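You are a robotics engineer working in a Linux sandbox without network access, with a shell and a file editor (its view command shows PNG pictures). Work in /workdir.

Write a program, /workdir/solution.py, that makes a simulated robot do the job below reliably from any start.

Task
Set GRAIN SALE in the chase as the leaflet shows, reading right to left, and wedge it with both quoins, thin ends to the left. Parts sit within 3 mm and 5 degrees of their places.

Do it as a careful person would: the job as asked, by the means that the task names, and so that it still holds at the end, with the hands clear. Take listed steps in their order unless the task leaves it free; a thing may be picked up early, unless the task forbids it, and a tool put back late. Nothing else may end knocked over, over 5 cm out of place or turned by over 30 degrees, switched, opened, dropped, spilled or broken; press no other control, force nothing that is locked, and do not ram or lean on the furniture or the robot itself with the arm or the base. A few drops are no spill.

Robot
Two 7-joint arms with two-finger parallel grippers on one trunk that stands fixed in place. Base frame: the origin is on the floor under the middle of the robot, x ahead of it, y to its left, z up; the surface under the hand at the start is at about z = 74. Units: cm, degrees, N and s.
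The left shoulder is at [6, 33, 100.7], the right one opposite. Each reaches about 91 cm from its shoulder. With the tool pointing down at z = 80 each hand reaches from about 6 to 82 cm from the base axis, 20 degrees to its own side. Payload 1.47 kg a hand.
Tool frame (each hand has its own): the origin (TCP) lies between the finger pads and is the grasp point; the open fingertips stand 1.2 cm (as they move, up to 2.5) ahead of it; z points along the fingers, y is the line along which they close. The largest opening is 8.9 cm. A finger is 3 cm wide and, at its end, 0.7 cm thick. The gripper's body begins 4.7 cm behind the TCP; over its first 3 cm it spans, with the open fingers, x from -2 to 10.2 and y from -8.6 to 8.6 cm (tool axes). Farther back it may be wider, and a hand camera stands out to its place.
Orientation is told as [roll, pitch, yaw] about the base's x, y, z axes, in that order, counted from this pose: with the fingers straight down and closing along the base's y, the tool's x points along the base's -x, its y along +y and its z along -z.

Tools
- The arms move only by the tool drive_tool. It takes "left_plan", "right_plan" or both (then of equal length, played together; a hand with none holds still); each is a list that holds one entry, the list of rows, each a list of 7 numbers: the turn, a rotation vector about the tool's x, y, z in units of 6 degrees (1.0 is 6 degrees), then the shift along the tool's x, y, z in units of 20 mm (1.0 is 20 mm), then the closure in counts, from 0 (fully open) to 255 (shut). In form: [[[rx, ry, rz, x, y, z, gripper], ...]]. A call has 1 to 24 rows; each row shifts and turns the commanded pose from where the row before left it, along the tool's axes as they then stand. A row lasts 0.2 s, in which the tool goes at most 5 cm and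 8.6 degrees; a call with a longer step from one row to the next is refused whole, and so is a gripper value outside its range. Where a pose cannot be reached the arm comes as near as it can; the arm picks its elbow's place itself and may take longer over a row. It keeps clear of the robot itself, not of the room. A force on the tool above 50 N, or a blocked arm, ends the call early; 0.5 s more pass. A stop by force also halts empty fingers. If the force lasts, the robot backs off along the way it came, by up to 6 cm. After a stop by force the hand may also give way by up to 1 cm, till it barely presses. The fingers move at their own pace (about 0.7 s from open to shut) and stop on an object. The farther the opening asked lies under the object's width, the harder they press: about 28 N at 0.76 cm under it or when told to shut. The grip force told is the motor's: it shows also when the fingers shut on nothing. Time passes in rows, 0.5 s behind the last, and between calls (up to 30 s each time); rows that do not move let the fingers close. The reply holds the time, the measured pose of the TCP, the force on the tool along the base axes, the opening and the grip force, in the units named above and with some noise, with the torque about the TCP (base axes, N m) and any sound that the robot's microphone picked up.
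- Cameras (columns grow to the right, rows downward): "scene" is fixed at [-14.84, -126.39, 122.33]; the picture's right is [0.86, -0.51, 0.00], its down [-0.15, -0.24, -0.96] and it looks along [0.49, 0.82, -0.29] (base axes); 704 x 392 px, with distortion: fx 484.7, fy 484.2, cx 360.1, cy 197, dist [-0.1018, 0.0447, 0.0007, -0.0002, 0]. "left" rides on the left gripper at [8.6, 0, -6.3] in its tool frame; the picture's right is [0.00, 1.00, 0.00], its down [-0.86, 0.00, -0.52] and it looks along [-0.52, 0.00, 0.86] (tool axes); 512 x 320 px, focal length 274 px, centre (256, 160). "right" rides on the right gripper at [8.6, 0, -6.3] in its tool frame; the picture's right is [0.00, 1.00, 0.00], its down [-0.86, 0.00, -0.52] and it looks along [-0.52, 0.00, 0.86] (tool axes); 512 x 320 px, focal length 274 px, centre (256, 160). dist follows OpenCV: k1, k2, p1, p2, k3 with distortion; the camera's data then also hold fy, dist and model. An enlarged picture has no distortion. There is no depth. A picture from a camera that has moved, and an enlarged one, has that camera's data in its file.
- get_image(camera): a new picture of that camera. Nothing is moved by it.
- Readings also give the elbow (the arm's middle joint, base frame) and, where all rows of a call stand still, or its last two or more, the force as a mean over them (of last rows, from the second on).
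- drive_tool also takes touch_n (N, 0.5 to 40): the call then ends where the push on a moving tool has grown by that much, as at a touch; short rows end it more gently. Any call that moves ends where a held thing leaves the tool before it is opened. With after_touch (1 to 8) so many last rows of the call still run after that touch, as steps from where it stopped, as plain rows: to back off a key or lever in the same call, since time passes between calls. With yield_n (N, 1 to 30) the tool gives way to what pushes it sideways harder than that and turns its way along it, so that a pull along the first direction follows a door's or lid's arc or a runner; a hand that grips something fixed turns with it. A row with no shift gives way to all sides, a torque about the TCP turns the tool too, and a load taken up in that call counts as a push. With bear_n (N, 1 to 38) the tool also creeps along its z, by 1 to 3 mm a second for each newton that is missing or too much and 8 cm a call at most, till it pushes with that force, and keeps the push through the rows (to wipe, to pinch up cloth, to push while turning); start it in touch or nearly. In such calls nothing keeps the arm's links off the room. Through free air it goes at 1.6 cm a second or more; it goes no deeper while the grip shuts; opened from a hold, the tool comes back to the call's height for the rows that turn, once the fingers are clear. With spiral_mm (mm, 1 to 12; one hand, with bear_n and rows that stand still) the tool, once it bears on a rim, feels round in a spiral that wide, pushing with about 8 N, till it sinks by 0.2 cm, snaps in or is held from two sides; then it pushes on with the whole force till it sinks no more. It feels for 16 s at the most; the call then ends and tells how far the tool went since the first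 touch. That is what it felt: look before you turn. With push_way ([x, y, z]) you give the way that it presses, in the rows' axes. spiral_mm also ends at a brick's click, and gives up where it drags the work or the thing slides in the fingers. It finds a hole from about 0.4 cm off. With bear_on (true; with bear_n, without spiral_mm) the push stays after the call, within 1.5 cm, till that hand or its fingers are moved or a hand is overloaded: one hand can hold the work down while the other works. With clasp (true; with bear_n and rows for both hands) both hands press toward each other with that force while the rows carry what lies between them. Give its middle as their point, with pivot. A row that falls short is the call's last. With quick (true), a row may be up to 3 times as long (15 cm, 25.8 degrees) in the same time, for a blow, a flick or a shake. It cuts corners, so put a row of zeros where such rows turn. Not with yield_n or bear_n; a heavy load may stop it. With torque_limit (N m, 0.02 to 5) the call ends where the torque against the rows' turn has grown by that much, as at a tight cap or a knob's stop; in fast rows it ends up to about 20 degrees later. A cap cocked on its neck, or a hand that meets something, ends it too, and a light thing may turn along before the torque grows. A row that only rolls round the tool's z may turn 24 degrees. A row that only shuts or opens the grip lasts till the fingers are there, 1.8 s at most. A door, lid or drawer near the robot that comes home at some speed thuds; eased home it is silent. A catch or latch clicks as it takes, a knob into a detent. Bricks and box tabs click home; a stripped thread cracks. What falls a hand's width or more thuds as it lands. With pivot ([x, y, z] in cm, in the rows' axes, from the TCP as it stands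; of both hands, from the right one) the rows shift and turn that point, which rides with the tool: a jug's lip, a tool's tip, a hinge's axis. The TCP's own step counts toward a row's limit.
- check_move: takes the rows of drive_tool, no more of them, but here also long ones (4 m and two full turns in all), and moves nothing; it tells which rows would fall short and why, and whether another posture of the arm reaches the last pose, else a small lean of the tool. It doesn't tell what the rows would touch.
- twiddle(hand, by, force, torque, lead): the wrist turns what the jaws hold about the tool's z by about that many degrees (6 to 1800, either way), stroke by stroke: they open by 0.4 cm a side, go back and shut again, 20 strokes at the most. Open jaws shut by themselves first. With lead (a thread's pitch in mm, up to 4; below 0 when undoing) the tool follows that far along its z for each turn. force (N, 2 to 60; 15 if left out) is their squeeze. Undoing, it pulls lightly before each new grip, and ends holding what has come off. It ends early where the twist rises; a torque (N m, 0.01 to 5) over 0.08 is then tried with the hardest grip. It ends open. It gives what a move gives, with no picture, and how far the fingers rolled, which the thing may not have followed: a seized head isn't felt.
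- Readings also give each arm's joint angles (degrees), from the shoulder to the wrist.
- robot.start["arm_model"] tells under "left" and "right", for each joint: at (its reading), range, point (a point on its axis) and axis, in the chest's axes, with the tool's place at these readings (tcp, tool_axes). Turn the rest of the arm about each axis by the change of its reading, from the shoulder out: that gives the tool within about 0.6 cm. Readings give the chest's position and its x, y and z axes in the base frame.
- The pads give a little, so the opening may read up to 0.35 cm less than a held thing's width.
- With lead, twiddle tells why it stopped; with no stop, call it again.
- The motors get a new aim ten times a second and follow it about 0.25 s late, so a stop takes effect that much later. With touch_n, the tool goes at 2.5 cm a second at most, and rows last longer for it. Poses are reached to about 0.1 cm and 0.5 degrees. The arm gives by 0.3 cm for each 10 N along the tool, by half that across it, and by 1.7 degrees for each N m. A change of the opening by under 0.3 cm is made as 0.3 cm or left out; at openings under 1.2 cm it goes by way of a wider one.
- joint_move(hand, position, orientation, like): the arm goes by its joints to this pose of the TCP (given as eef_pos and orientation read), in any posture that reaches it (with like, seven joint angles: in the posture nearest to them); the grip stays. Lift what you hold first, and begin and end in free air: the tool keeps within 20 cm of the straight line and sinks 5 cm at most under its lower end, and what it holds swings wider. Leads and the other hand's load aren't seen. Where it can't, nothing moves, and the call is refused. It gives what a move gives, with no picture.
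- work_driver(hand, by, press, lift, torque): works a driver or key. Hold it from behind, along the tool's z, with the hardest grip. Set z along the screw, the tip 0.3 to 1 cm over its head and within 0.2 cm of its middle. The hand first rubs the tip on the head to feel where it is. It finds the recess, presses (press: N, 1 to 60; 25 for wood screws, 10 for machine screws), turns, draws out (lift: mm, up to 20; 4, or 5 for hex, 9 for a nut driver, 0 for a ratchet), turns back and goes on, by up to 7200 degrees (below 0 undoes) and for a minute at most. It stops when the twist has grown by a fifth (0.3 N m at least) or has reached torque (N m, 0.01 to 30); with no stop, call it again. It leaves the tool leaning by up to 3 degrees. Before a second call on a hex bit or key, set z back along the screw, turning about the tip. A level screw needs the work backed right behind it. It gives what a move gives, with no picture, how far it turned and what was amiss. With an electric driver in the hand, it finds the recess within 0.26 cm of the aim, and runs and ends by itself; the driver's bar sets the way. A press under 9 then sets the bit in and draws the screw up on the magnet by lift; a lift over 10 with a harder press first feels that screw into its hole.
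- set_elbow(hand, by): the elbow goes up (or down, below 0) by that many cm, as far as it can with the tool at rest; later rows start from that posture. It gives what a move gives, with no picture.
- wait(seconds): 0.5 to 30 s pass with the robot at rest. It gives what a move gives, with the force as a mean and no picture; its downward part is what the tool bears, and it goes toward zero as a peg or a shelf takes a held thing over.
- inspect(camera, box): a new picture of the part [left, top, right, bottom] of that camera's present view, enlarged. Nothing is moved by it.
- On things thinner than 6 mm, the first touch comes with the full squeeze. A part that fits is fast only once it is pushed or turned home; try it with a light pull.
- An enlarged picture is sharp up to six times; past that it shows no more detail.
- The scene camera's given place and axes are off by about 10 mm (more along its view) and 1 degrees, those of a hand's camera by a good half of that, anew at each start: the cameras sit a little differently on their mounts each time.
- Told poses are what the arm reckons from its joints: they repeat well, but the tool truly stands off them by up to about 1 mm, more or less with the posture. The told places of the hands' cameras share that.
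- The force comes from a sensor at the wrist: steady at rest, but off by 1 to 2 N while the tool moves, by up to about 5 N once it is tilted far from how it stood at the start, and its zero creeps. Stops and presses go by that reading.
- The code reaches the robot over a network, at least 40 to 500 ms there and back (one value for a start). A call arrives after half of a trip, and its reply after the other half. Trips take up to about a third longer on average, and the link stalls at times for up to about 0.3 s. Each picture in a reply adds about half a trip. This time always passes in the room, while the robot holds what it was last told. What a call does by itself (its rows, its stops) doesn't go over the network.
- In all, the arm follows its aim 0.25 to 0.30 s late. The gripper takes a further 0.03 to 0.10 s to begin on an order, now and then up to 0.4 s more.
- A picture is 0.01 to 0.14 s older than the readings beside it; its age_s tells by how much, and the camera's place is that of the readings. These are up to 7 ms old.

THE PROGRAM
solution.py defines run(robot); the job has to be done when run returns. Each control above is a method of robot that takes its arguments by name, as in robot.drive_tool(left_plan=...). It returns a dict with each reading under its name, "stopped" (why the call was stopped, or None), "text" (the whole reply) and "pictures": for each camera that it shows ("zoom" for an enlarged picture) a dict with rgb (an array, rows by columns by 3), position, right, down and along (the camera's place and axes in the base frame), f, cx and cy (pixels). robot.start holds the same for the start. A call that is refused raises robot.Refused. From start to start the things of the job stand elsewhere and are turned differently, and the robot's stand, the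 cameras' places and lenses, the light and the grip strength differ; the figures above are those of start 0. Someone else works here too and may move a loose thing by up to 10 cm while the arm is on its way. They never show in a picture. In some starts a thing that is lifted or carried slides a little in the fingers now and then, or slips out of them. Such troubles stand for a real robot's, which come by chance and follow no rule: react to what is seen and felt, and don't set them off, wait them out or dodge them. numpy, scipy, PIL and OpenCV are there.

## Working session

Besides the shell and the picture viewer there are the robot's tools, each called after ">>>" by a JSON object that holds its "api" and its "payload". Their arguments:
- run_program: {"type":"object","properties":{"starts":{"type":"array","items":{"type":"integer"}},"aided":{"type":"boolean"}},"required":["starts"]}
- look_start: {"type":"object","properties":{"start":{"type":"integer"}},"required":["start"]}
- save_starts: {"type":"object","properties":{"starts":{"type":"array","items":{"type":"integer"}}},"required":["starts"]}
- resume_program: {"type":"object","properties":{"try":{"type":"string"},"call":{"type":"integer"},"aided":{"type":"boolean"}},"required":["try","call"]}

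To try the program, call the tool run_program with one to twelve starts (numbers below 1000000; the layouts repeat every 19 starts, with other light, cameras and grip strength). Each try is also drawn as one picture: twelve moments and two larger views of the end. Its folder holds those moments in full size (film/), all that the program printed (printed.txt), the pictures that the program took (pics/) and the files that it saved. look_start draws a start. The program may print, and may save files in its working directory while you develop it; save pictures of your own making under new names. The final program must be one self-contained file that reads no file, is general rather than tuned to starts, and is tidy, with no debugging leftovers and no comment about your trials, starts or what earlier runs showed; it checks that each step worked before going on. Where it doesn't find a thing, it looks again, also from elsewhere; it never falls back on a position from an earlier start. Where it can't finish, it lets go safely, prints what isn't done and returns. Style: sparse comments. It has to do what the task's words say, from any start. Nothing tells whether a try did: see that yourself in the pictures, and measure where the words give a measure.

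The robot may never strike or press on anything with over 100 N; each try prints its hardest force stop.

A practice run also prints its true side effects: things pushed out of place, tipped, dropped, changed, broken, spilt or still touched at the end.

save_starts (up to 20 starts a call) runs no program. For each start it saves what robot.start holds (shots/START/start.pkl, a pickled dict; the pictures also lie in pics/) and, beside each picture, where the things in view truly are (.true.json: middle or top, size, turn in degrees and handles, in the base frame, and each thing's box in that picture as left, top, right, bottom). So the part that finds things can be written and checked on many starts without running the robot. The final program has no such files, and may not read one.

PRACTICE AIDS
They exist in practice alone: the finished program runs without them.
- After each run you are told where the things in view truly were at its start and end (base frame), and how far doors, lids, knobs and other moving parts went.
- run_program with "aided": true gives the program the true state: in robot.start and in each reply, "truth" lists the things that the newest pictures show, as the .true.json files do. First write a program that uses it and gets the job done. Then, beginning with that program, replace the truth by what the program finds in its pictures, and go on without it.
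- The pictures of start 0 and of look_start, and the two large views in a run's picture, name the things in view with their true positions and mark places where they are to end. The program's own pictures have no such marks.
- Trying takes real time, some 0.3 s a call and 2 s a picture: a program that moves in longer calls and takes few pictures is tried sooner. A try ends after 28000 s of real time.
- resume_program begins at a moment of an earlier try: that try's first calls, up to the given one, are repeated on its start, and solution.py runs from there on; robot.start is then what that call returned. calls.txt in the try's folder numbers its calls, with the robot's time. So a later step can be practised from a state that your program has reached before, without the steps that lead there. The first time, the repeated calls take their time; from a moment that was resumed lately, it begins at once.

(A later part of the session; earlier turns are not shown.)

```bash
cd /workdir; cat dev/s1_model.py dev/s2_view.py
```

```text
"""Set GRAIN SALE in the chase and wedge it. Lengths in cm, angles in degrees."""
from itertools import chain, islice, product

import cv2
import numpy as np
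from numpy.linalg import inv, norm
from scipy.spatial.transform import Rotation

TABLE = 74.0
FLOOR, WALL = 0.7, 2.0
INNER_X, INNER_Y = 8.75, 8.2
TYPE_HIGH, SHOULDER, SPACE_HIGH, QUOIN_HIGH = 2.33, 2.1, 1.6, 2.05
TAPER = 1.4 / 17.4
OPEN = 8.9
CARRY = 3.7  # over the table: a carried part's underside, or the fingertips between pushes

# Block width and mirrored face outline (x, y pairs in 0.1 mm) of each letter.
FACES = {
    "G": (3.4, ["-71 221 -126 181 -144 133 -149 74 -33 72 -28 132 -5 147 22 138 30 119 29 -116"
                " 8 -146 -21 -143 -32 -124 -33 -43 -2 -41 -3 36 -148 37 -149 -224 -101 -225"
                " -80 -190 -54 -212 -17 -226 22 -230 91 -215 135 -168 148 -102 150 105 134 172"
                " 83 216 5 230"]),
    "R": (3.2, ["138 -229 138 228 -61 228 -100 215 -125 188 -139 133 -139 80 -126 36 -89 11"
                " -118 -8 -130 -38 -131 -228 -20 -229 -19 -41 -9 -25 24 -22 25 -228",
                "22 145 22 60 -14 62 -27 82 -27 125 -14 143"]),
    "A": (3.6, ["159 -229 102 229 -103 229 -159 -229 -47 -229 -37 -156 34 -156 43 -229",
                "-27 -81 0 149 26 -81"]),
    "I": (1.6, ["59 -230 59 230 -59 230 -59 -230"]),
    "N": (3.8, ["-168 229 -168 -228 -34 -228 34 -11 35 -228 168 -228 168 228 27 228 -34 21"
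                " -34 229"]),
    "L": (2.6, ["-109 -229 107 -229 107 229 1 229 0 -150 -109 -150"]),
    "E": (2.8, ["117 -229 117 229 -112 229 -112 140 -1 140 -1 54 -107 54 -107 -33 0 -33"
                " 0 -138 -119 -138 -119 -229"]),
    "S": (3.0, ["44 227 -35 227 -72 215 -98 194 -122 139 -126 95 -21 95 -19 130 -5 144 24 137"
                " 25 113 11 91 -74 19 -100 -8 -127 -63 -127 -136 -102 -194 -46 -226 30 -228"
                " 74 -216 114 -178 127 -138 127 -56 25 -56 23 -126 11 -144 -17 -141 -23 -91"
                " -13 -67 6 -45 70 7 105 41 125 80 127 143 116 177 80 213"]),
}


class Failed(Exception):
    """A step did not go as it should."""


def wrap(degrees):
    return (degrees + 180) % 360 - 180


def unit(v):
    return v / np.maximum(norm(v, axis=-1, keepdims=True), 1e-9)


def rigid(shift=(0, 0, 0), turn=(0, 0, 0)):
    pose = np.eye(4)
    pose[:3, :3] = Rotation.from_rotvec(np.radians(turn)).as_matrix()
    pose[:3, 3] = shift
    return pose


def flat(x, y, z, yaw=0.0):
    return rigid((x, y, z), (0, 0, yaw))


def moved(pose, points):
    return np.asarray(points, float) @ pose[:3, :3].T + pose[:3, 3]


def yaw_of(pose):
    return np.degrees(np.arctan2(pose[1, 0], pose[0, 0]))


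def turn_of(pose):
    return Rotation.from_matrix(pose[:3, :3]).as_rotvec(degrees=True)


def shifted(pose, shift):
    return rigid(shift) @ pose


def distance(a, b):
    return norm(a[:3, 3] - b[:3, 3])


def angle(a, b):
    return norm(turn_of(inv(a) @ b))


def between(a, b, part):
    change = inv(a) @ b
    return a @ rigid(change[:3, 3] * part, turn_of(change) * part)


def box(x0, x1, y0, y1):
    return np.array([[x0, y0], [x1, y0], [x1, y1], [x0, y1]], float)


def at_height(outline, z):
    return np.c_[outline, np.full(len(outline), z)]


def grid(xs, ys, z):
    return at_height(np.reshape(np.meshgrid(xs, ys), (2, -1)).T, z)


def outward(outline):
    along = unit(np.roll(outline, -1, 0) - outline)
    return np.c_[along[:, 1], -along[:, 0], np.zeros(len(along))]


def solid(outline, low, high):
    """Bounding planes of an upright four-sided prism; inside, planes @ (p, 1) < 0."""
    normals = np.vstack([outward(outline), [[0, 0, 1], [0, 0, -1]]])
    return np.c_[normals, np.r_[-(normals[:4, :2] * outline).sum(1), -high, low]]


def rest_on(plane):
    """The pose that lays a bounding plane on the ground."""
    up = -plane[:3]
    first = np.array([1.0, 0, 0]) if abs(up[2]) > 0.5 else np.cross(up, (0, 0, 1))
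    pose = rigid((0, 0, -plane[3]))
    pose[:3, :3] = first, np.cross(up, first), up
    return pose


class Shape:
    """A thing's edges and skin as sample points, and its bulk as convex solids.

    warmth is the log of red over blue in its colour, counted from the table's.
    """

    def __init__(self, outline, height, warmth):
        self.outline, self.height, self.warmth = outline, height, warmth
        self.size = np.ptp(outline, axis=0)
        self.long = self.size.max() > 6
        self.corners = np.vstack([at_height(outline, 0), at_height(outline, height)])
        self.middle = self.corners.mean(0)
        self.rests = [rest_on(plane) for plane in solid(outline, 0, height)]
        self.samples, self.skin = np.zeros((0, 14)), np.zeros((0, 6))
        self.solids, self.face, self.face_warmth = [], [], warmth

    def edge(self, a, b, face1, face2, sign):
        length = norm(b - a)
        count = max(1, round(length / min(0.12 + self.size.max() / 75, 0.4)))
        points = a + (b - a) * ((np.arange(count) + 0.5) / count)[:, None]
        rest = np.r_[(b - a) / length, face1, face2, sign, len(self.samples)]
        self.samples = np.vstack([self.samples, np.c_[points, np.tile(rest, (count, 1))]])

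    def ring(self, outline, z, up=1, sign=0):
        """sign: 1 where the inside is the brighter side, -1 where it is the darker."""
        points = at_height(outline, z)
        for a, b, normal in zip(points, np.roll(points, -1, 0), outward(outline)):
            self.edge(a, b, normal, (0, 0, up), sign)

    def patch(self, a, b, c, d):
        """Spreads points over a four-sided face, each with its share of the face's area vector."""
        area = np.cross(c - a, d - b) / 2
        count = int(np.clip(3 * norm(area), 6, 60))
        u, v = (np.arange(count)[:, None] + 0.5) * [[[1 / count]], [[0.618]]] % 1
        points = (1 - v) * (a + u * (b - a)) + v * (d + u * (c - d))
        self.skin = np.vstack([self.skin, np.c_[points, np.tile(area / count, (count, 1))]])

    def prism(self, outline, low, high, sign=0):
        self.ring(outline, high, 1, sign)
        self.ring(outline, low, -1, sign)
        normals, below, above = outward(outline), at_height(outline, low), at_height(outline, high)
        for i in range(4):
            self.edge(below[i], above[i], normals[i - 1], normals[i], sign)
            self.patch(below[i - 1], below[i], above[i], above[i - 1])
        self.patch(*above)
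        self.patch(*below[::-1])
        self.solids.append(solid(outline, low, high))


def block(outline, height, warmth):
    shape = Shape(np.array(outline, float), height, warmth)
    shape.prism(shape.outline, 0, height)
    return shape


def letter(width, face):
    shape = Shape(box(-width / 2, width / 2, -2.5, 2.5), TYPE_HIGH, 0.33)
    shape.prism(shape.outline, 0, SHOULDER, -1)
    shape.face_warmth = 0.79
    for i, text in enumerate(face):
        outline = np.array(text.split(), float).reshape(-1, 2) / 100
        if (cv2.contourArea(np.float32(outline), True) > 0) != (i == 0):
            outline = outline[::-1]
        shape.ring(outline, TYPE_HIGH, 1, 1)
        shape.face.append(outline)
    return shape


def quoin(width, warmth):
    half = width / 2
    return block([[-2, -half], [2, -half], [2, half], [-2, half - 4 * TAPER]], QUOIN_HIGH, warmth)


def rule():
    shape = Shape(box(-7.85, 7.85, -0.4, 0.4), TYPE_HIGH, 1.12)
    shape.prism(shape.outline, 0, 1.83)
    shape.prism(box(-7.85, 7.85, -0.19, 0.19), 1.83, TYPE_HIGH)
    return shape


def chase():
    x, y = INNER_X + 1.5, INNER_Y + 1.5
    shape = Shape(box(-x, x, -y, y), WALL, 0.0)
    shape.prism(shape.outline, 0, WALL)
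    inner = box(-INNER_X, INNER_X, -INNER_Y, INNER_Y)[::-1]
    shape.face, shape.face_warmth = [box(-4, 4, INNER_Y + 0.3, INNER_Y + 1.2)], 1.2
    shape.ring(inner, WALL)
    shape.ring(inner, FLOOR)
    shape.ring(shape.face[0], WALL + 0.02)
    walls = (box(-x, -INNER_X, -y, y), box(INNER_X, x, -y, y),
             box(-x, x, -y, -INNER_Y), box(-x, x, INNER_Y, y))
    shape.solids = [solid(wall, 0, WALL) for wall in walls] + [solid(shape.outline, 0, FLOOR)]
    return shape


# Each shape is given as it lies in the chase: x to the right, y toward the red mark.
SHAPES = {
    "chase": chase(),
    "long stick": block(box(-8.7, 8.7, -0.85, 0.85), SPACE_HIGH, 0.64),
    "short stick": block(box(-0.85, 0.85, -5.35, 5.35), SPACE_HIGH, 0.64),
    "rule": rule(),
    "quad": block(box(-0.9, 0.9, -2.5, 2.5), SPACE_HIGH, 0.48),
    "foot stick": block([[-8.7, -1.2], [8.7, 0.2], [8.7, 1.2], [-8.7, 1.2]], SPACE_HIGH, 0.64),
    "red quoin": quoin(1.89, 1.1),
    "green quoin": quoin(2.51, -0.15),
    **{name: letter(*face) for name, face in FACES.items()},
}
SYMMETRIC = ("long stick", "short stick", "rule", "quad", "I")


class Part:
    def __init__(self, name, pose, score=1.0):
        self.name, self.pose, self.score, self.shape = name, pose, score, SHAPES[name]

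    def at(self, pose):
        return Part(self.name, pose, self.score)

    def middle(self):
        return moved(self.pose, self.shape.middle)

    def corners(self):
        return moved(self.pose, self.shape.corners)

    def core(self):
        """Points well inside the part."""
        return moved(self.pose, 0.7 * self.shape.skin[::3, :3] + 0.3 * self.shape.middle)

    def solids(self):
        return np.array(self.shape.solids) @ inv(self.pose)

    def holds(self, points, margin=0.0):
        """How many of some points lie in the part or within a margin of it."""
        planes = self.solids()
        return int(((planes[..., :3] @ points.T + planes[..., 3:]).max(1) < margin).any(0).sum())

    def rest(self):
        """Of the ways that the shape can lie, the one that the part is nearest to."""
        return max(self.shape.rests, key=lambda rest: rest[2, :3] @ self.pose[2, :3])

    def laid(self, level=TABLE):
        """The part's pose if it lay flat on a level, just where it is."""
        rest = self.rest()
        pose = flat(0, 0, level, yaw_of(self.pose @ inv(rest))) @ rest
        return shifted(pose, (self.middle() - moved(pose, self.shape.middle)) * (1, 1, 0))

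    def lies_on(self, level):
        return np.abs(self.at(self.laid(level)).corners() - self.corners()).max() < 0.05

    def stands_on(self, level):
        return self.pose[2, 2] > 0.9 and self.lies_on(level)


def tip_length(opening):
    """How far the fingertips stand ahead of the TCP."""
    return np.sqrt(5.47 ** 2 - ((opening - 1.8) / 2) ** 2) - 2.93


def sample(image, pixels):
    return cv2.remap(image, np.float32(pixels), None, cv2.INTER_CUBIC,
                     borderMode=cv2.BORDER_REPLICATE)


def tones(rgb):
    """The logs of red over green, of blue over green, and of green."""
    log = np.log(rgb + 4)
    return np.dstack([log[..., 0] - log[..., 1], log[..., 2] - log[..., 1], log[..., 1]])


def table_tones(rgb, otherwise):
    """The tones of the green table, where a picture shows enough of it."""
    pixels = tones(rgb)[rgb.max(2) > 45]
    pixels = pixels[(pixels[:, 0] + pixels[:, 1] < -0.15) & (pixels[:, 0] < 0.02)]
    counts, reds, blues = np.histogram2d(*pixels[:, :2].T, 40, [[-0.6, 0.2]] * 2)
    i, j = np.unravel_index(cv2.blur(counts, (3, 3)).argmax(), counts.shape)
    pixels = pixels[norm(pixels[:, :2] - (reds[i], blues[j]), axis=1) < 0.07]
    return np.median(pixels, axis=0) if len(pixels) > 3000 else otherwise


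class Colours:
    """A picture's colours, counted from the table's so that a colour cast drops out."""

    def __init__(self, rgb, table):
        red, blue, light = np.moveaxis(tones(rgb) - table, 2, 0)
        self.lit, self.warmth = rgb.max(2) > 45, np.float32(red - blue)
        self.table = self.lit & (np.hypot(red, blue) < 0.09)
        self.grey = self.lit & (np.hypot(red - 0.17, blue - 0.15) < 0.07)
        self.white = (np.hypot(red - 0.2, blue - 0.11) < 0.11) & (light > 0.0)
        self.red = self.lit & (red > 0.75)
        self.green = (red < -0.11) & (light > -1.6)
        self.brown = (rgb.max(2) > 18) & (self.warmth > 0.22) & (red > 0.14) & (red < 0.7)
        self.wood = self.brown & self.lit
        self.face = self.wood & (light > -0.55)

    def of(self, name):
        return {"red quoin": self.red, "green quoin": self.green}.get(name, self.wood)


class View:
    """A hand camera's picture; `mount` is the camera's pose in the tool frame."""

    def __init__(self, picture, mount, tool, opening, table):
        self.f, self.centre = picture["f"], np.array([picture["cx"], picture["cy"]], float)
        self.rgb = cv2.GaussianBlur(np.float32(picture["rgb"]), (0, 0), 0.7)
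        self.slopes = [cv2.Sobel(self.rgb, -1, dx, 1 - dx, scale=1 / 8) for dx in (1, 0)]
        self.table = table if self.f > 400 else table_tones(self.rgb, table)
        self.colours = Colours(self.rgb, self.table)
        self.tool, self.pose = tool, tool @ mount
        tip, inner = tip_length(opening) + 0.1, opening / 2 - 0.05
        fingers = [solid(box(-1.65, 1.65, *sorted((side * inner, side * (inner + thick)))), -7, end)
                   for side in (1, -1) for thick, end in ((0.9, tip), (1.6, tip - 0.6), (3, -1))]
        self.fingers = np.array(fingers) @ inv(tool)

    def project(self, points):
        p = (points - self.pose[:3, 3]) @ self.pose[:3, :3]
        return p[..., :2] / np.maximum(p[..., 2:], 1e-3) * self.f + self.centre - 0.5

    def rays(self, pixels):
        rays = np.c_[(pixels + 0.5 - self.centre) / self.f, np.ones(len(pixels))]
        return rays @ self.pose[:3, :3].T

    def on_plane(self, pixels, z):
        rays = self.rays(pixels)
        return self.pose[:3, 3] + rays * (z - self.pose[2, 3]) / np.minimum(rays[:, 2:], -1e-3)

    def sees(self, points, things=()):
        """Which points are in the picture and hidden neither by a finger nor by a thing."""
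        solids = np.concatenate([self.fingers] + [thing.solids() for thing in things])
        here = solids[..., :3] @ points.T + solids[..., 3:] + 0.02
        there = (solids @ self.pose[:, 3])[..., None] + 0.02
        with np.errstate(divide="ignore", invalid="ignore"):
            cross = here / (here - there)
        enter = np.where(here > 0, np.where(there > 0, 2, cross), 0).max(1)
        leave = np.where(there > 0, np.where(here > 0, -1, cross), 1).min(1)
        pixels = self.project(points)
        inside = ((pixels > 3) & (pixels < np.array(self.rgb.shape[1::-1]) - 4)).all(1)
        return inside & ~(enter < leave).any(0)

    def cover(self, points):
        """The mask of the convex hull of some points."""
        mask = np.zeros(self.rgb.shape[:2], np.uint8)
        pixels = np.int32(np.rint(self.project(points)).clip(-20000, 20000))
        return cv2.fillConvexPoly(mask, cv2.convexHull(pixels), 1) > 0

    def share(self, mask, points, things=()):
        """The share of the visible points that lie in a mask."""
        columns, rows = np.int32(np.rint(self.project(points[self.sees(points, things)]))).T
        return mask[rows, columns].mean() if len(rows) else 0.0


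class Edges:
    """The edge points of a part that a view can show, to be matched with the picture."""

    def __init__(self, view, part, others=()):
        rows, pose = part.shape.samples, part.pose
        ray = moved(inv(pose), view.pose[:3, 3]) - rows[:, :3]
        outline = (ray * rows[:, 6:9]).sum(1) * (ray * rows[:, 9:12]).sum(1) < 0
        rows = rows[outline | (rows[:, 12] >= 0)]
        rows = rows[view.sees(moved(pose, rows[:, :3]), [part, *others])]
        self.view, self.points, self.sign = view, rows[:, :3], rows[:, 12]
        here = self.pixels(pose)
        along = unit(view.project(moved(pose, self.points + 0.05 * rows[:, 3:6])) - here)
        out = np.where(self.sign[:, None] > 0, rows[:, 6:9], rows[:, 6:9] + rows[:, 9:12])
        out = view.project(moved(pose, self.points + 0.05 * out)) - here
        self.normal = along[:, ::-1] * (1, -1)
        self.normal *= np.where((self.normal * out).sum(1, keepdims=True) < 0, -1, 1)
        near = np.abs(np.subtract.outer(*[np.arange(len(rows))] * 2)) <= 1
        self.blend = np.float32(near & np.equal.outer(rows[:, 13], rows[:, 13]))
        self.blend /= np.maximum(self.blend.sum(1, keepdims=True), 1)

    def pixels(self, pose):
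        return self.view.project(moved(pose, self.points))

    def profile(self, pose, steps):
        """Edge strength along each point's normal."""
        if not len(self.points):
            return np.zeros((0, len(steps)))
        line = self.pixels(pose)[:, None] + steps[:, None] * self.normal[:, None]
        slope = sum(sample(image, line) * self.normal[:, None, i:i + 1]
                    for i, image in enumerate(self.view.slopes))
        slope = np.tensordot(self.blend, slope, 1)
        signed = self.sign[:, None] * (slope @ (-1.0, -0.55, -0.15))
        return np.where(self.sign[:, None] == 0, norm(slope, axis=2), signed.clip(0))

    def match(self, pose, reach):
        """Finds the picture's edge near each point, within about `reach` pixels."""
        steps = np.arange(-1.5 * reach - 1, 1.5 * reach + 1.1, 0.5)
        power = self.profile(pose, steps)
        left, mid, right = power[:, :-2], power[:, 1:-1], power[:, 2:]
        merit = np.sqrt(mid) * np.exp(-0.5 * (steps[1:-1] / reach) ** 2)
        merit *= (mid > left) & (mid >= right)
        best = np.arange(len(power)), merit.argmax(1)
        bend = np.minimum(left[best] - 2 * mid[best] + right[best], -1e-6)
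        offset = steps[1:-1][best[1]] + np.clip(0.25 * (left[best] - right[best]) / bend, -0.5, 0.5)
        self.target = self.pixels(pose) + offset[:, None] * self.normal
        self.weight = np.clip((mid[best] - 2) / 6, 0, 1) * (merit[best] > 0)

    def misses(self, pose):
        return ((self.pixels(pose) - self.target) * self.normal).sum(1)


def refine(groups, place, count, reaches):
    """Robust fit of `count` numbers; place(numbers) gives the pose of the groups of edges."""
    numbers = np.zeros(count)

    def misses(values):
        pose = place(values)
        return np.concatenate([group.misses(pose) for group in groups])

    for reach, rematch in reaches:
        for group in groups if rematch else ():
            group.match(place(numbers), reach)
        strength = np.concatenate([group.weight for group in groups])
        miss = misses(numbers)
        slopes = np.array([misses(numbers + step) - miss for step in np.eye(count) * 0.01]).T * 100
        change = np.zeros(count)
        for scale in (reach, reach / 2, reach / 3):
            weight = strength / (1 + ((miss + slopes @ change) / scale) ** 2) ** 2
            change = -np.linalg.solve(slopes.T * weight @ slopes + np.eye(count),
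                                      slopes.T * weight @ miss + numbers)
        numbers = numbers + change
    return numbers, strength * np.exp(-0.5 * (misses(numbers) / 0.9) ** 2)


def ways(x=0, y=0, z=0, about_x=0, about_y=0, about_z=0):
    """The ways that a thing may be off, along its own axes, each as far as it may be."""
    rows = np.diag([x, y, z, about_x, about_y, about_z]).astype(float)
    return rows[rows.any(1)]


def nudged(pose, change):
    return pose @ rigid(change[:3], change[3:])


def search(view, part, spans, others):
    """The pose on a grid around the part's whose edges lie best on the picture's."""
    edges, pose = Edges(view, part, others), part.pose
    if len(edges.points) < 10:
        return pose
    here = edges.pixels(pose)
    slopes = np.array([((edges.pixels(nudged(pose, span / 50)) - here) * edges.normal).sum(1) * 50
                       for span in spans])
    counts = np.clip(np.ceil(np.abs(slopes).max(1) / 3), 1, 10 if len(spans) < 5 else 1)
    tries = np.meshgrid(*[np.linspace(-1, 1, 2 * int(count) + 1) for count in counts])
    tries = np.reshape(tries, (len(spans), -1)).T
    far = int(np.abs(slopes).sum(0).max()) + 2
    power = edges.profile(pose, np.arange(-far, far + 1.0))
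    power = cv2.dilate(power / (power + 8), np.ones((1, 3)))
    some = np.arange(0, len(power), 1 + len(power) // 200)
    score = power[some, np.rint(tries @ slopes[:, some] + far).astype(int)].mean(1)
    return nudged(pose, tries[np.argmax(score - 0.01 * (tries ** 2).sum(1))] @ spans)


def fit(view, part, spans, others=()):
    """Moves a part onto a picture's edges.

    Returns its pose, the share of the edge points in view that were found, and their number.
    """
    pose = search(view, part, spans, others)
    for reaches in ((3.5, 3, 2.5), (2, 1.5, 1.5)):
        numbers, found = refine([Edges(view, part.at(pose), others)],
                                lambda numbers: nudged(pose, numbers @ spans),
                                len(spans), [(reach, True) for reach in reaches])
        pose = nudged(pose, numbers @ spans)
    return pose, found.sum() / max(len(found), 1), len(found)


def calibrate(views, chase):
    """Fits the camera's mount and the chase's pose to views of the chase from all round."""
    mount, groups = inv(views[0].tool) @ views[0].pose, []
    for view in views:
        seeming = chase.at(fit(view, chase, ways(2.2, 2.2, 1.2, about_z=3))[0])
        seeming.pose = fit(view, seeming, ways(0.2, 0.2, 0.2, 1, 1, 0.5))[0]
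        groups.append(Edges(view, seeming))
        groups[-1].match(seeming.pose, 1.5)

    def place(numbers):
        for view in views:
            view.pose = view.tool @ nudged(mount, numbers[:6])
        return chase.pose @ flat(numbers[6], numbers[7], 0, numbers[8])

    stages = [(r, False) for r in (200, 30, 10, 5)] + [(r, True) for r in (2.5, 2, 1.5, 1.5)]
    numbers, found = refine(groups, place, 9, stages)
    return nudged(mount, numbers[:6]), place(numbers), found.mean()
```

```bash
cd /workdir; cat dev/s3_find.py dev/s4_arm.py
```

```text
def blobs(view, mask):
    """Outlines of the patches in a mask that neither the picture's edge nor a finger cuts."""
    mask = cv2.morphologyEx(np.uint8(mask), cv2.MORPH_OPEN, np.ones((2, 2)), anchor=(1, 1))
    contours = cv2.findContours(mask, cv2.RETR_EXTERNAL, cv2.CHAIN_APPROX_NONE)[0]
    outlines = [contour[:, 0] - 0.5 for contour in contours if len(contour) > 12]
    return [outline for outline in outlines if view.sees(view.on_plane(outline, TABLE)).all()]


def extent(view, blob, z):
    """Middle and direction (as a pose), length and width of a blob that lies at height z."""
    points = view.on_plane(blob, z)[:, :2]
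    middle, (length, width), yaw = cv2.minAreaRect(np.float32(points))
    if width > length:
        length, width, yaw = width, length, yaw + 90
    return flat(*middle, z, yaw), length, width


def face_match(view, part):
    """Correlation between a letter's face and the picture, at the best small shift."""
    half = np.array([round(part.shape.size[0] * 5), 25])
    model = np.zeros(2 * half[::-1] * 4 + 4, np.uint8)
    cv2.fillPoly(model, [np.int32(np.rint((outline * 10 + half) * 4 + 1.5))
                         for outline in part.shape.face], 255)
    model = cv2.resize(np.float32(model), None, fx=0.25, fy=0.25, interpolation=cv2.INTER_AREA)
    xs, ys = [np.arange(-n - 3, n + 4) / 10 for n in half]
    pixels = view.project(moved(part.pose, grid(xs, ys, TYPE_HIGH))).reshape(len(ys), len(xs), 2)
    seen = sample(view.rgb, pixels) @ np.float32((2, 0, -1))
    model = cv2.GaussianBlur(model, (0, 0), 0.8)
    return float(cv2.matchTemplate(seen, model, cv2.TM_CCOEFF_NORMED).max())


def top_match(view, part, others=()):
    """The share of a part's top that has the part's colour."""
    top = grid(*np.linspace(-0.35, 0.35, 9) * part.shape.size[:, None], part.shape.height + 0.05)
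    top = moved(part.pose, top + part.shape.middle * (1, 1, 0))
    return view.share(view.colours.of(part.name), top, others)


def margin_match(view, part):
    """The share of a margin round a part that has the part's colour."""
    corners = part.shape.corners
    margin = view.cover(moved(part.pose, corners + 0.6 * np.sign(corners) * (1, 1, 0)))
    margin &= cv2.dilate(np.uint8(view.cover(part.corners())), np.ones((5, 5))) == 0
    return view.colours.of(part.name)[margin].sum() / max(margin.sum(), 1)


def judge(view, part, others):
    """Fits a part near its pose; the score is near 1 where it is there."""
    pose, found, count = fit(view, part, ways(0.7, 0.7, about_z=4 if part.shape.long else 10), others)
    part = part.at(pose)
    if part.name in FACES:
        looks = face_match(view, part)
    else:
        looks = top_match(view, part) - margin_match(view, part)
    part.score = (found + looks) / 2 * min(1.0, count / 30)
    return part


def distinct(parts):
    """Of findings that take the same room keeps the best, letters first."""
    kept = []
    for part in sorted(parts, key=lambda part: -part.score - 0.15 * (part.name in FACES)):
        if not any(other.holds(part.core()) or part.holds(other.core()) for other in kept):
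            kept.append(part)
    return kept


def find_parts(view, skip, others):
    """The parts that stand upright on the table, leaving out the pixels in `skip`."""
    colours, seeds = view.colours, []
    for blob in blobs(view, colours.face & ~skip):
        middle, length, width = extent(view, blob, TABLE + TYPE_HIGH)
        if 3.8 < length < 6.2 and 0.6 < width < 4.8:
            tries = [Part(name, middle @ flat(0, 0, -TYPE_HIGH, yaw + more))
                     for name in FACES if abs(FACES[name][0] - 0.3 - width) < 1.1
                     for yaw in (90, -90) for more in (-7, 0, 7)]
            tries = sorted([(face_match(view, part), part) for part in tries], key=lambda e: -e[0])
            seeds += [part for match, part in tries[:3] if match > max(0.55, tries[0][0] - 0.08)]
    kinds = ((colours.red, ["red quoin"]), (colours.green, ["green quoin"]),
             (colours.wood, ["long stick", "short stick", "foot stick", "rule", "quad"]))
    for mask, names in kinds:
        for blob in blobs(view, mask & ~skip):
            middle, length, width = extent(view, blob, TABLE + 1.2)
            for name in names:
                x, y = SHAPES[name].size
                if -0.9 < length - max(x, y) < 2.6 and -1.0 < width - min(x, y) < 2.6:
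                    yaws = [0] if name in SYMMETRIC else [0, 180]
                    yaws += [90 + yaw for yaw in yaws] if length - width < 1 else []
                    seeds += [Part(name, middle @ flat(0, 0, -1.2, yaw + 90 * (y > x)))
                              for yaw in yaws]
    return [part for part in (judge(view, seed, others) for seed in seeds) if part.score > 0.72]


def find_chase(views):
    """The chase, by its red mark, or None."""
    found = []
    for view in views:
        for blob in blobs(view, view.colours.red):
            middle, length, width = extent(view, blob, TABLE + WALL)
            for yaw in (0, 180) if 7 < length < 9.2 and width < 1.8 else ():
                pose = middle @ flat(0, 0, -WALL, yaw) @ flat(0, -INNER_Y - 0.75, 0)
                floor = moved(pose, grid(range(-6, 7, 2), range(-6, 7, 2), FLOOR))
                if view.share(view.colours.table, floor) < 0.15:
                    pose, share, count = fit(view, Part("chase", pose), ways(1, 1, 1.2, about_z=4))
                    pose[2, 3] = TABLE
                    found.append(Part("chase", pose, share * min(1, count / 450)))
    return max([part for part in found if part.score > 0.4], key=lambda p: p.score, default=None)


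class Bench:
    """A map of the table top, and the leaflet that leans back on it."""

    XS, YS = np.arange(15, 110, 0.5), np.arange(-85, 85, 0.5)
    LEAN, HEIGHT = np.tan(np.radians(28)), 28

    def __init__(self, views):
        points = grid(self.XS, self.YS, TABLE)
        table, white = np.zeros((2, len(points)), bool)
        for view in views:
            seen = view.sees(points)
            columns, rows = np.int32(np.rint(view.project(points[seen]))).T
            table[seen] |= view.colours.table[rows, columns]
            white[seen] |= view.colours.white[rows, columns]
        table = self.largest(table)
        if not table.any():
            raise Failed("the table is not to be seen")
        self.top = np.zeros((len(self.YS), len(self.XS)), np.uint8)
        cv2.fillConvexPoly(self.top, cv2.convexHull(self.cells(points[table])), 1)
        white &= cv2.erode(self.top, np.ones((5, 5))).ravel() > 0
        sheet = points[self.largest(white & ~table), :2]
        self.leaflet = None
        if len(sheet) > 100:
            ys = np.unique(sheet[:, 1])
            xs = np.array([sheet[sheet[:, 1] == y, 0].min() for y in ys])
            lines = [(xs - slope * ys, slope) for slope in np.linspace(-0.6, 0.6, 121)]
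            offsets, slope = max(lines, key=lambda e: (e[0] < np.percentile(e[0], 5) + 0.6).sum())
            foot = ys[offsets < np.percentile(offsets, 5) + 1.5]
            y = (foot.min() + foot.max()) / 2
            x = np.percentile(offsets, 20) - 0.25 + slope * y
            self.leaflet = flat(x, y, TABLE, -np.degrees(np.arctan(slope)))
            self.half = np.ptp(foot) / 2 * np.hypot(1, slope) + 0.5

    def largest(self, cells):
        image = np.uint8(cells).reshape(len(self.YS), -1)
        image = cv2.morphologyEx(image, cv2.MORPH_OPEN, np.ones((3, 3)))
        labels = cv2.connectedComponents(cv2.dilate(image, np.ones((3, 3))))[1] * image
        return labels.ravel() == np.bincount(labels.ravel(), minlength=2)[1:].argmax() + 1

    def cells(self, points):
        cells = np.rint((points[:, :2] - (self.XS[0], self.YS[0])) * 2)
        return np.int32(cells.clip(0, (len(self.XS) - 1, len(self.YS) - 1)))

    def read(self, chart, points):
        columns, rows = self.cells(points).T
        return chart[rows, columns]

    def room(self, things):
        """A chart of the distance to the nearest thing or edge."""
        free, blocks = self.top.copy(), [thing.corners() for thing in things]
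        if self.leaflet is not None:
            blocks.append(moved(self.leaflet, at_height(box(-1, 30, -self.half, self.half), 0)))
        for corners in blocks:
            cv2.fillConvexPoly(free, cv2.convexHull(self.cells(corners)), 0)
        return cv2.distanceTransform(free, cv2.DIST_L2, 5) / 2

    def clearance(self, points):
        """The least distance, roughly, from some points to the leaflet."""
        if self.leaflet is None:
            return 50.0
        x, y, z = moved(inv(self.leaflet), points).T
        ahead = (z * self.LEAN - x) / np.hypot(1, self.LEAN)
        return float(np.max([ahead, np.abs(y) - self.half, z - self.HEIGHT], axis=0).min())

    def off_table(self, view):
        """The pixels that show the leaflet or the room."""
        rows, columns = np.indices(view.rgb.shape[:2])[:, ::4, ::4]
        pixels = np.c_[columns.ravel(), rows.ravel()] + 1.5
        points = view.on_plane(pixels, TABLE + 1)
        mask = self.read(cv2.dilate(self.top, np.ones((3, 3))), points) == 0
        if self.leaflet is not None:
            eye, ends = (moved(inv(self.leaflet), p)
                         for p in (view.pose[:3, 3], view.on_plane(pixels, TABLE)))
            near, far = eye[2] * self.LEAN - eye[0], -ends[:, 0]
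            x, y, z = (eye + (ends - eye) * (near / np.maximum(near - far, 1e-6))[:, None]).T
            mask |= (near > 0) & (far < 0) & (np.abs(y) < self.half) & (z < self.HEIGHT)
        mask = np.uint8(mask.reshape(rows.shape))
        return cv2.resize(mask, view.rgb.shape[1::-1], interpolation=cv2.INTER_NEAREST) > 0


def foresee(view, things):
    """The warmth and the depth of each pixel, were there just these things on the table."""
    size = view.rgb.shape[:2]
    rays, eye = view.rays(np.indices(size)[::-1].reshape(2, -1).T), view.pose[:, 3]
    depth = (TABLE - eye[2]) / np.minimum(rays[:, 2], -1e-3)
    warmth = np.zeros(len(rays), np.float32)
    bodies = [(view.fingers, np.arange(len(rays)), np.nan)]
    bodies += [(thing.solids(), np.flatnonzero(view.cover(thing.corners())), thing.shape.warmth)
               for thing in things]
    for solids, where, tone in bodies[::-1]:
        for planes in solids:
            slope = rays[where] @ planes[:, :3].T + 1e-12
            cross = -(planes @ eye) / slope
            enter = np.where(slope < 0, cross, 0).max(1)
            hit = enter < np.minimum(np.where(slope > 0, cross, np.inf).min(1), depth[where])
            depth[where[hit]], warmth[where[hit]] = enter[hit], tone
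    fingers, warmth = np.isnan(warmth).reshape(size), np.nan_to_num(warmth).reshape(size)
    for thing in things:
        outlines = [view.project(moved(thing.pose, at_height(outline, thing.shape.height)))
                    for outline in thing.shape.face]
        if outlines and view.sees(thing.corners()).any():
            cv2.fillPoly(warmth, [np.int32(np.rint(o)) for o in outlines], thing.shape.face_warmth)
    return warmth, depth.reshape(size), fingers


class Clues:
    """What a view shows of a part in any attitude, beside the things known to be there."""

    def __init__(self, view, name, things, bench):
        self.view, self.shape = view, SHAPES[name]
        expected, self.depth, fingers = foresee(view, things)
        self.scale = view.f / np.median(self.depth)
        colours = Colours(cv2.GaussianBlur(view.rgb, (0, 0), 0.8), view.table)
        slack = np.ones((2 * int(0.2 * self.scale) + 3,) * 2)
        strange = ((colours.warmth > cv2.dilate(expected, slack) + 0.16)
                   | (colours.warmth < cv2.erode(expected, slack) - 0.2))
        body, face = (colours.brown & (np.abs(colours.warmth - tone) < 0.17 + tone / 4)
                      for tone in (self.shape.warmth, self.shape.face_warmth))
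        if "quoin" in name:
            body = face = colours.of(name)
            strange = strange | colours.green
        clear = ~(fingers | bench.off_table(view))
        self.signs = (body | face) & strange & clear
        other = np.where(colours.table | colours.grey, -1.0, -0.3 * colours.lit)
        worth = np.where(strange, 1.0, 0.25)
        gains = [np.where(body, worth, other), np.where(body, worth, other)]
        if name in FACES:
            gains[1] = np.where(face, 1.4 * worth, np.where(body, 0.4 * worth, other))
        self.gains = np.array([cv2.GaussianBlur(gain * clear, (0, 0), 0.1 * self.scale)
                               for gain in gains])

    def score(self, poses):
        """For each of many poses, about 1 where the part's whole outline is filled by signs."""
        skin, eye = self.shape.skin, self.view.pose
        points, areas = (skin[:, i:i + 3] @ poses[:, :3, :3].transpose(0, 2, 1) for i in (0, 3))
        points = points + poses[:, None, :3, 3]
        shown = (areas * unit(eye[:3, 3] - points)).sum(2).clip(0)
        pixels = np.rint(self.view.project(points))
        inside = pixels.clip(0, np.array(self.depth.shape[::-1]) - 1)
        columns, rows = np.int32(inside).transpose(2, 0, 1)
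        shown *= (inside == pixels).all(2)
        shown *= (points - eye[:3, 3]) @ eye[:3, 2] < self.depth[rows, columns] + 0.2
        gains = self.gains[np.int32(skin[:, 5] > 0), rows, columns]
        return (shown * gains).sum(1) * 4 / norm(skin[:, 3:], axis=1).sum()

    def offset(self, part, way):
        """How far along a way the signs lie from a part's outline."""
        shifts, gain = np.arange(-3, 3.01, 0.1), self.gains.max(0)
        sums = [gain[self.view.cover(part.corners() + shift * way)].sum() for shift in shifts]
        return shifts[np.argmax(np.array(sums) / self.scale ** 2 - 0.1 * np.abs(shifts))]

    def leads(self):
        """(area, point) for each patch of signs."""
        reach = np.ones((2 * int(0.6 * self.scale) + 1,) * 2)
        signs = cv2.morphologyEx(np.uint8(self.signs), cv2.MORPH_OPEN, np.ones((3, 3)))
        labels = cv2.connectedComponents(cv2.dilate(signs, reach))[1] * signs
        patches = [np.argwhere(labels == label)[:, ::-1] for label in range(1, labels.max() + 1)]
        return [(len(patch) / self.scale ** 2, self.view.on_plane(patch, TABLE + 1.5).mean(0))
                for patch in patches if len(patch) > self.scale ** 2]


def jolted(poses, middle, shifts, turns):
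    """Many poses, each turned about the part's middle and shifted."""
    middles = poses[:, :3] @ np.r_[middle, 1]
    poses = poses.copy()
    poses[:, :3, :3] = Rotation.from_rotvec(np.radians(turns)).as_matrix() @ poses[:, :3, :3]
    poses[:, :3, 3] = middles + shifts - poses[:, :3, :3] @ middle
    return poses


def locate(clues, part, point):
    """The pose near a point that agrees best with some views' clues, and its score."""
    shape, chance = part.shape, np.random.default_rng(0)
    length = shape.size.max()

    def rated(poses):
        poses[:, 2, 3] -= (poses[:, 2] @ np.c_[shape.corners, np.ones(8)].T - TABLE).min(1).clip(None, 0)
        return poses, np.mean([clue.score(poses) for clue in clues], axis=0)

    def climb(poses, free, sizes):
        for size in sizes:
            steps = chance.normal(size=(len(poses) * 16, 6)) * size * free
            steps[::16] = 0
            steps *= chance.random(steps.shape) < 0.6
            poses, scores = rated(jolted(np.repeat(poses, 16, 0), shape.middle,
                                         steps[:, :3], steps[:, 3:] * 90 / length))
            best = np.argsort(-scores)[:len(scores) // 16]
            poses, scores = poses[best], scores[best]
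        return part.at(poses[0]), scores[0]

    found = []
    for rest in [rest for rest in shape.rests if moved(rest, shape.corners)[:, 2].max() < 6]:
        start = part.at(shifted(rest, (0, 0, TABLE)))
        shifts = np.c_[chance.normal(point[:2] - start.middle()[:2], length / 8, (400, 2)),
                       chance.uniform(-1, 3, 400).clip(0)]
        turns = chance.uniform(0, 360, (400, 1)) * (0, 0, 1)
        poses, scores = rated(jolted(np.repeat([start.pose], 400, 0), shape.middle, shifts, turns))
        found.append(climb(poses[np.argsort(-scores)[:6]], 1, np.geomspace(0.8, 0.06, 22)))
    best, score = max(found, key=lambda entry: entry[1])
    for level in (TABLE, TABLE + FLOOR):
        laid, laid_score = climb(np.array([best.laid(level)] * 3), (1, 1, 0, 0, 0, 1),
                                 np.geomspace(0.3, 0.03, 8))
        if laid_score > score - 0.07 and np.abs(laid.corners() - best.corners()).max() < 0.6:
            return laid.pose, laid_score
    return best.pose, score


def lookalikes(part):
    """A flat-lying part, and its turns about its middle that fill much the same room."""
    shape, parts = part.shape, []
    for turn in Rotation.create_group("O").as_rotvec(degrees=True):
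        turned = rigid(shape.middle, turn) @ rigid(-shape.middle)
        sizes = [np.ptp(moved(pose, shape.corners), axis=0) for pose in (turned, np.eye(4))]
        if np.abs(sizes[0] - sizes[1]).max() < 0.85:
            parts.append(part.at(part.at(part.pose @ turned).laid(part.corners()[:, 2].min())))
    return parts


def refit(views, part, others):
    """A flat-lying part fitted to the first view's edges, and scored by those of all."""
    spans = ways(0.4, 0.4, about_z=5) @ np.kron(np.eye(2), part.pose[:3, :3])
    poses, shares, counts = zip(*[fit(view, part, spans, others) for view in views])
    return Part(part.name, poses[0] if shares[0] > 0.6 else part.pose,
                np.average(shares, weights=np.add(counts, 1e-3)))


DOWN = np.diag([-1.0, 1, -1, 1])


def hand_points(opening):
    """Outer points of the fingers, the knuckles, the camera and the wrist, in the tool frame."""
    finger, knuckle = opening / 2 + 0.75, max(opening / 2 + 4.15, 6.0)
    return np.array([(x, side * y, z) for side in (1, -1) for x, y, z in (
        (1.5, finger, tip_length(opening)), (-1.5, finger, tip_length(opening)),
        (2, knuckle, -4.7), (-2, knuckle, -4.7), (10.4, 2.5, -4.7), (11.5, 2.5, -8), (-5, 4, -12))])


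def finger_points(width, opening):
    """Points on the fingers, over the way that they close on a width, in the tool frame."""
    ys = np.linspace(width / 2 + 0.3, opening / 2 + 0.64, 4)
    profile = [(y, 0) for y in ys] + [(opening / 2 + 1.3, up) for up in (0.7, 1.5, 2.5, 3.5)]
    profile += [(y, up) for y in ys[::3] for up in (0.7, 1.5, 2.5, 3.5)]
    return np.array([(x, side * y, tip_length(width) - up) for x in np.linspace(-1.5, 1.5, 7)
                     for y, up in profile for side in (1, -1)])


def tool_pose(position, yaw, tilt=0.0, roll=0.0):
    """Fingers down; a tilt raises the camera's side of the hand."""
    return flat(*position, yaw) @ rigid(turn=(roll, tilt, 0)) @ DOWN


def grasp(tips, width, yaw, tilt=0.0, roll=0.0):
    """The tool's pose for the middle of its fingertips to be at `tips`."""
    return tool_pose(tips, yaw, tilt, roll) @ rigid((0, 0, -tip_length(width)))


def attitude(tool):
    """The yaw, tilt and roll that tool_pose takes."""
    turn = Rotation.from_matrix((tool @ DOWN)[:3, :3])
    yaw = 2 * np.degrees(np.arctan2(*turn.as_quat()[2:]))
    roll, tilt, _ = turn_of(flat(0, 0, 0, -yaw) @ tool @ DOWN)
    return np.array([yaw, tilt, roll])


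class Links:
    """An arm's kinematics, for postures with the elbow straight up."""

    def __init__(self, start, name):
        model = start["arm_model"][name]
        chest = np.eye(4)
        chest[:3] = np.c_[np.transpose(start["chest axes"]), start["chest position"]]
        self.side = 1 if name == "left" else -1
        self.at, self.limits = np.array(model["at"]), np.array(model["range"])
        self.points, self.axes = moved(chest, model["point"]), unit(model["axis"] @ chest[:3, :3].T)
        self.tool = np.eye(4)
        self.tool[:3] = np.c_[np.transpose(model["tool_axes"]), model["tcp"]]
        self.tool = chest @ self.tool
        self.shoulder = self.points[0]

    def forward(self, joints):
        """The tool's pose, and its shift and turn for a radian of each joint."""
        turns = Rotation.from_rotvec(self.axes * np.radians(joints - self.at)[:, None]).as_matrix()
        turn, shift, points, axes = np.eye(3), np.zeros(3), [], []
        for point, axis, step in zip(self.points, self.axes, turns):
            points.append(turn @ point + shift)
            axes.append(turn @ axis)
            turn = turn @ step
            shift = points[-1] - turn @ point
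        tool = np.eye(4)
        tool[:3] = turn @ self.tool[:3]
        tool[:3, 3] += shift
        return tool, np.c_[np.cross(axes, tool[:3, 3] - points), axes].T

    def bearing(self, position):
        return np.degrees(np.arctan2(*(position - self.shoulder)[1::-1]))

    def twist(self, tool):
        """The tool's yaw from the arm's bearing, as the last joint counts it."""
        return wrap(self.side * (attitude(tool)[0] - self.bearing(tool[:3, 3])) - 180)

    def posture(self, tool):
        """Joint angles for a pose, or None where it is out of reach."""
        if norm(moved(tool, (0, 0, -25)) - self.shoulder) > 73:
            return None
        swing = -self.side * self.bearing(tool[:3, 3])
        joints = np.array([swing, 20, 0, 100, 0, 60, self.twist(tool)])
        free = np.arange(7) != 2
        for _ in range(25):
            now, slopes = self.forward(joints)
            turn = np.radians(turn_of(tool @ inv(now)))
            miss = np.r_[tool[:3, 3] - now[:3, 3], turn * 20]
            if np.abs(miss).max() < 0.02:
                inside = (joints > self.limits[:, 0] + 2) & (joints < self.limits[:, 1] - 2)
                return joints if inside.all() else None
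            slopes = slopes[:, free] * np.array([[1, 1, 1, 20, 20, 20]]).T
            step = np.degrees(np.linalg.solve(slopes.T @ slopes + 0.05 * np.eye(6), slopes.T @ miss))
            joints[free] += step * min(1, 30 / np.abs(step).max())
        return None
```

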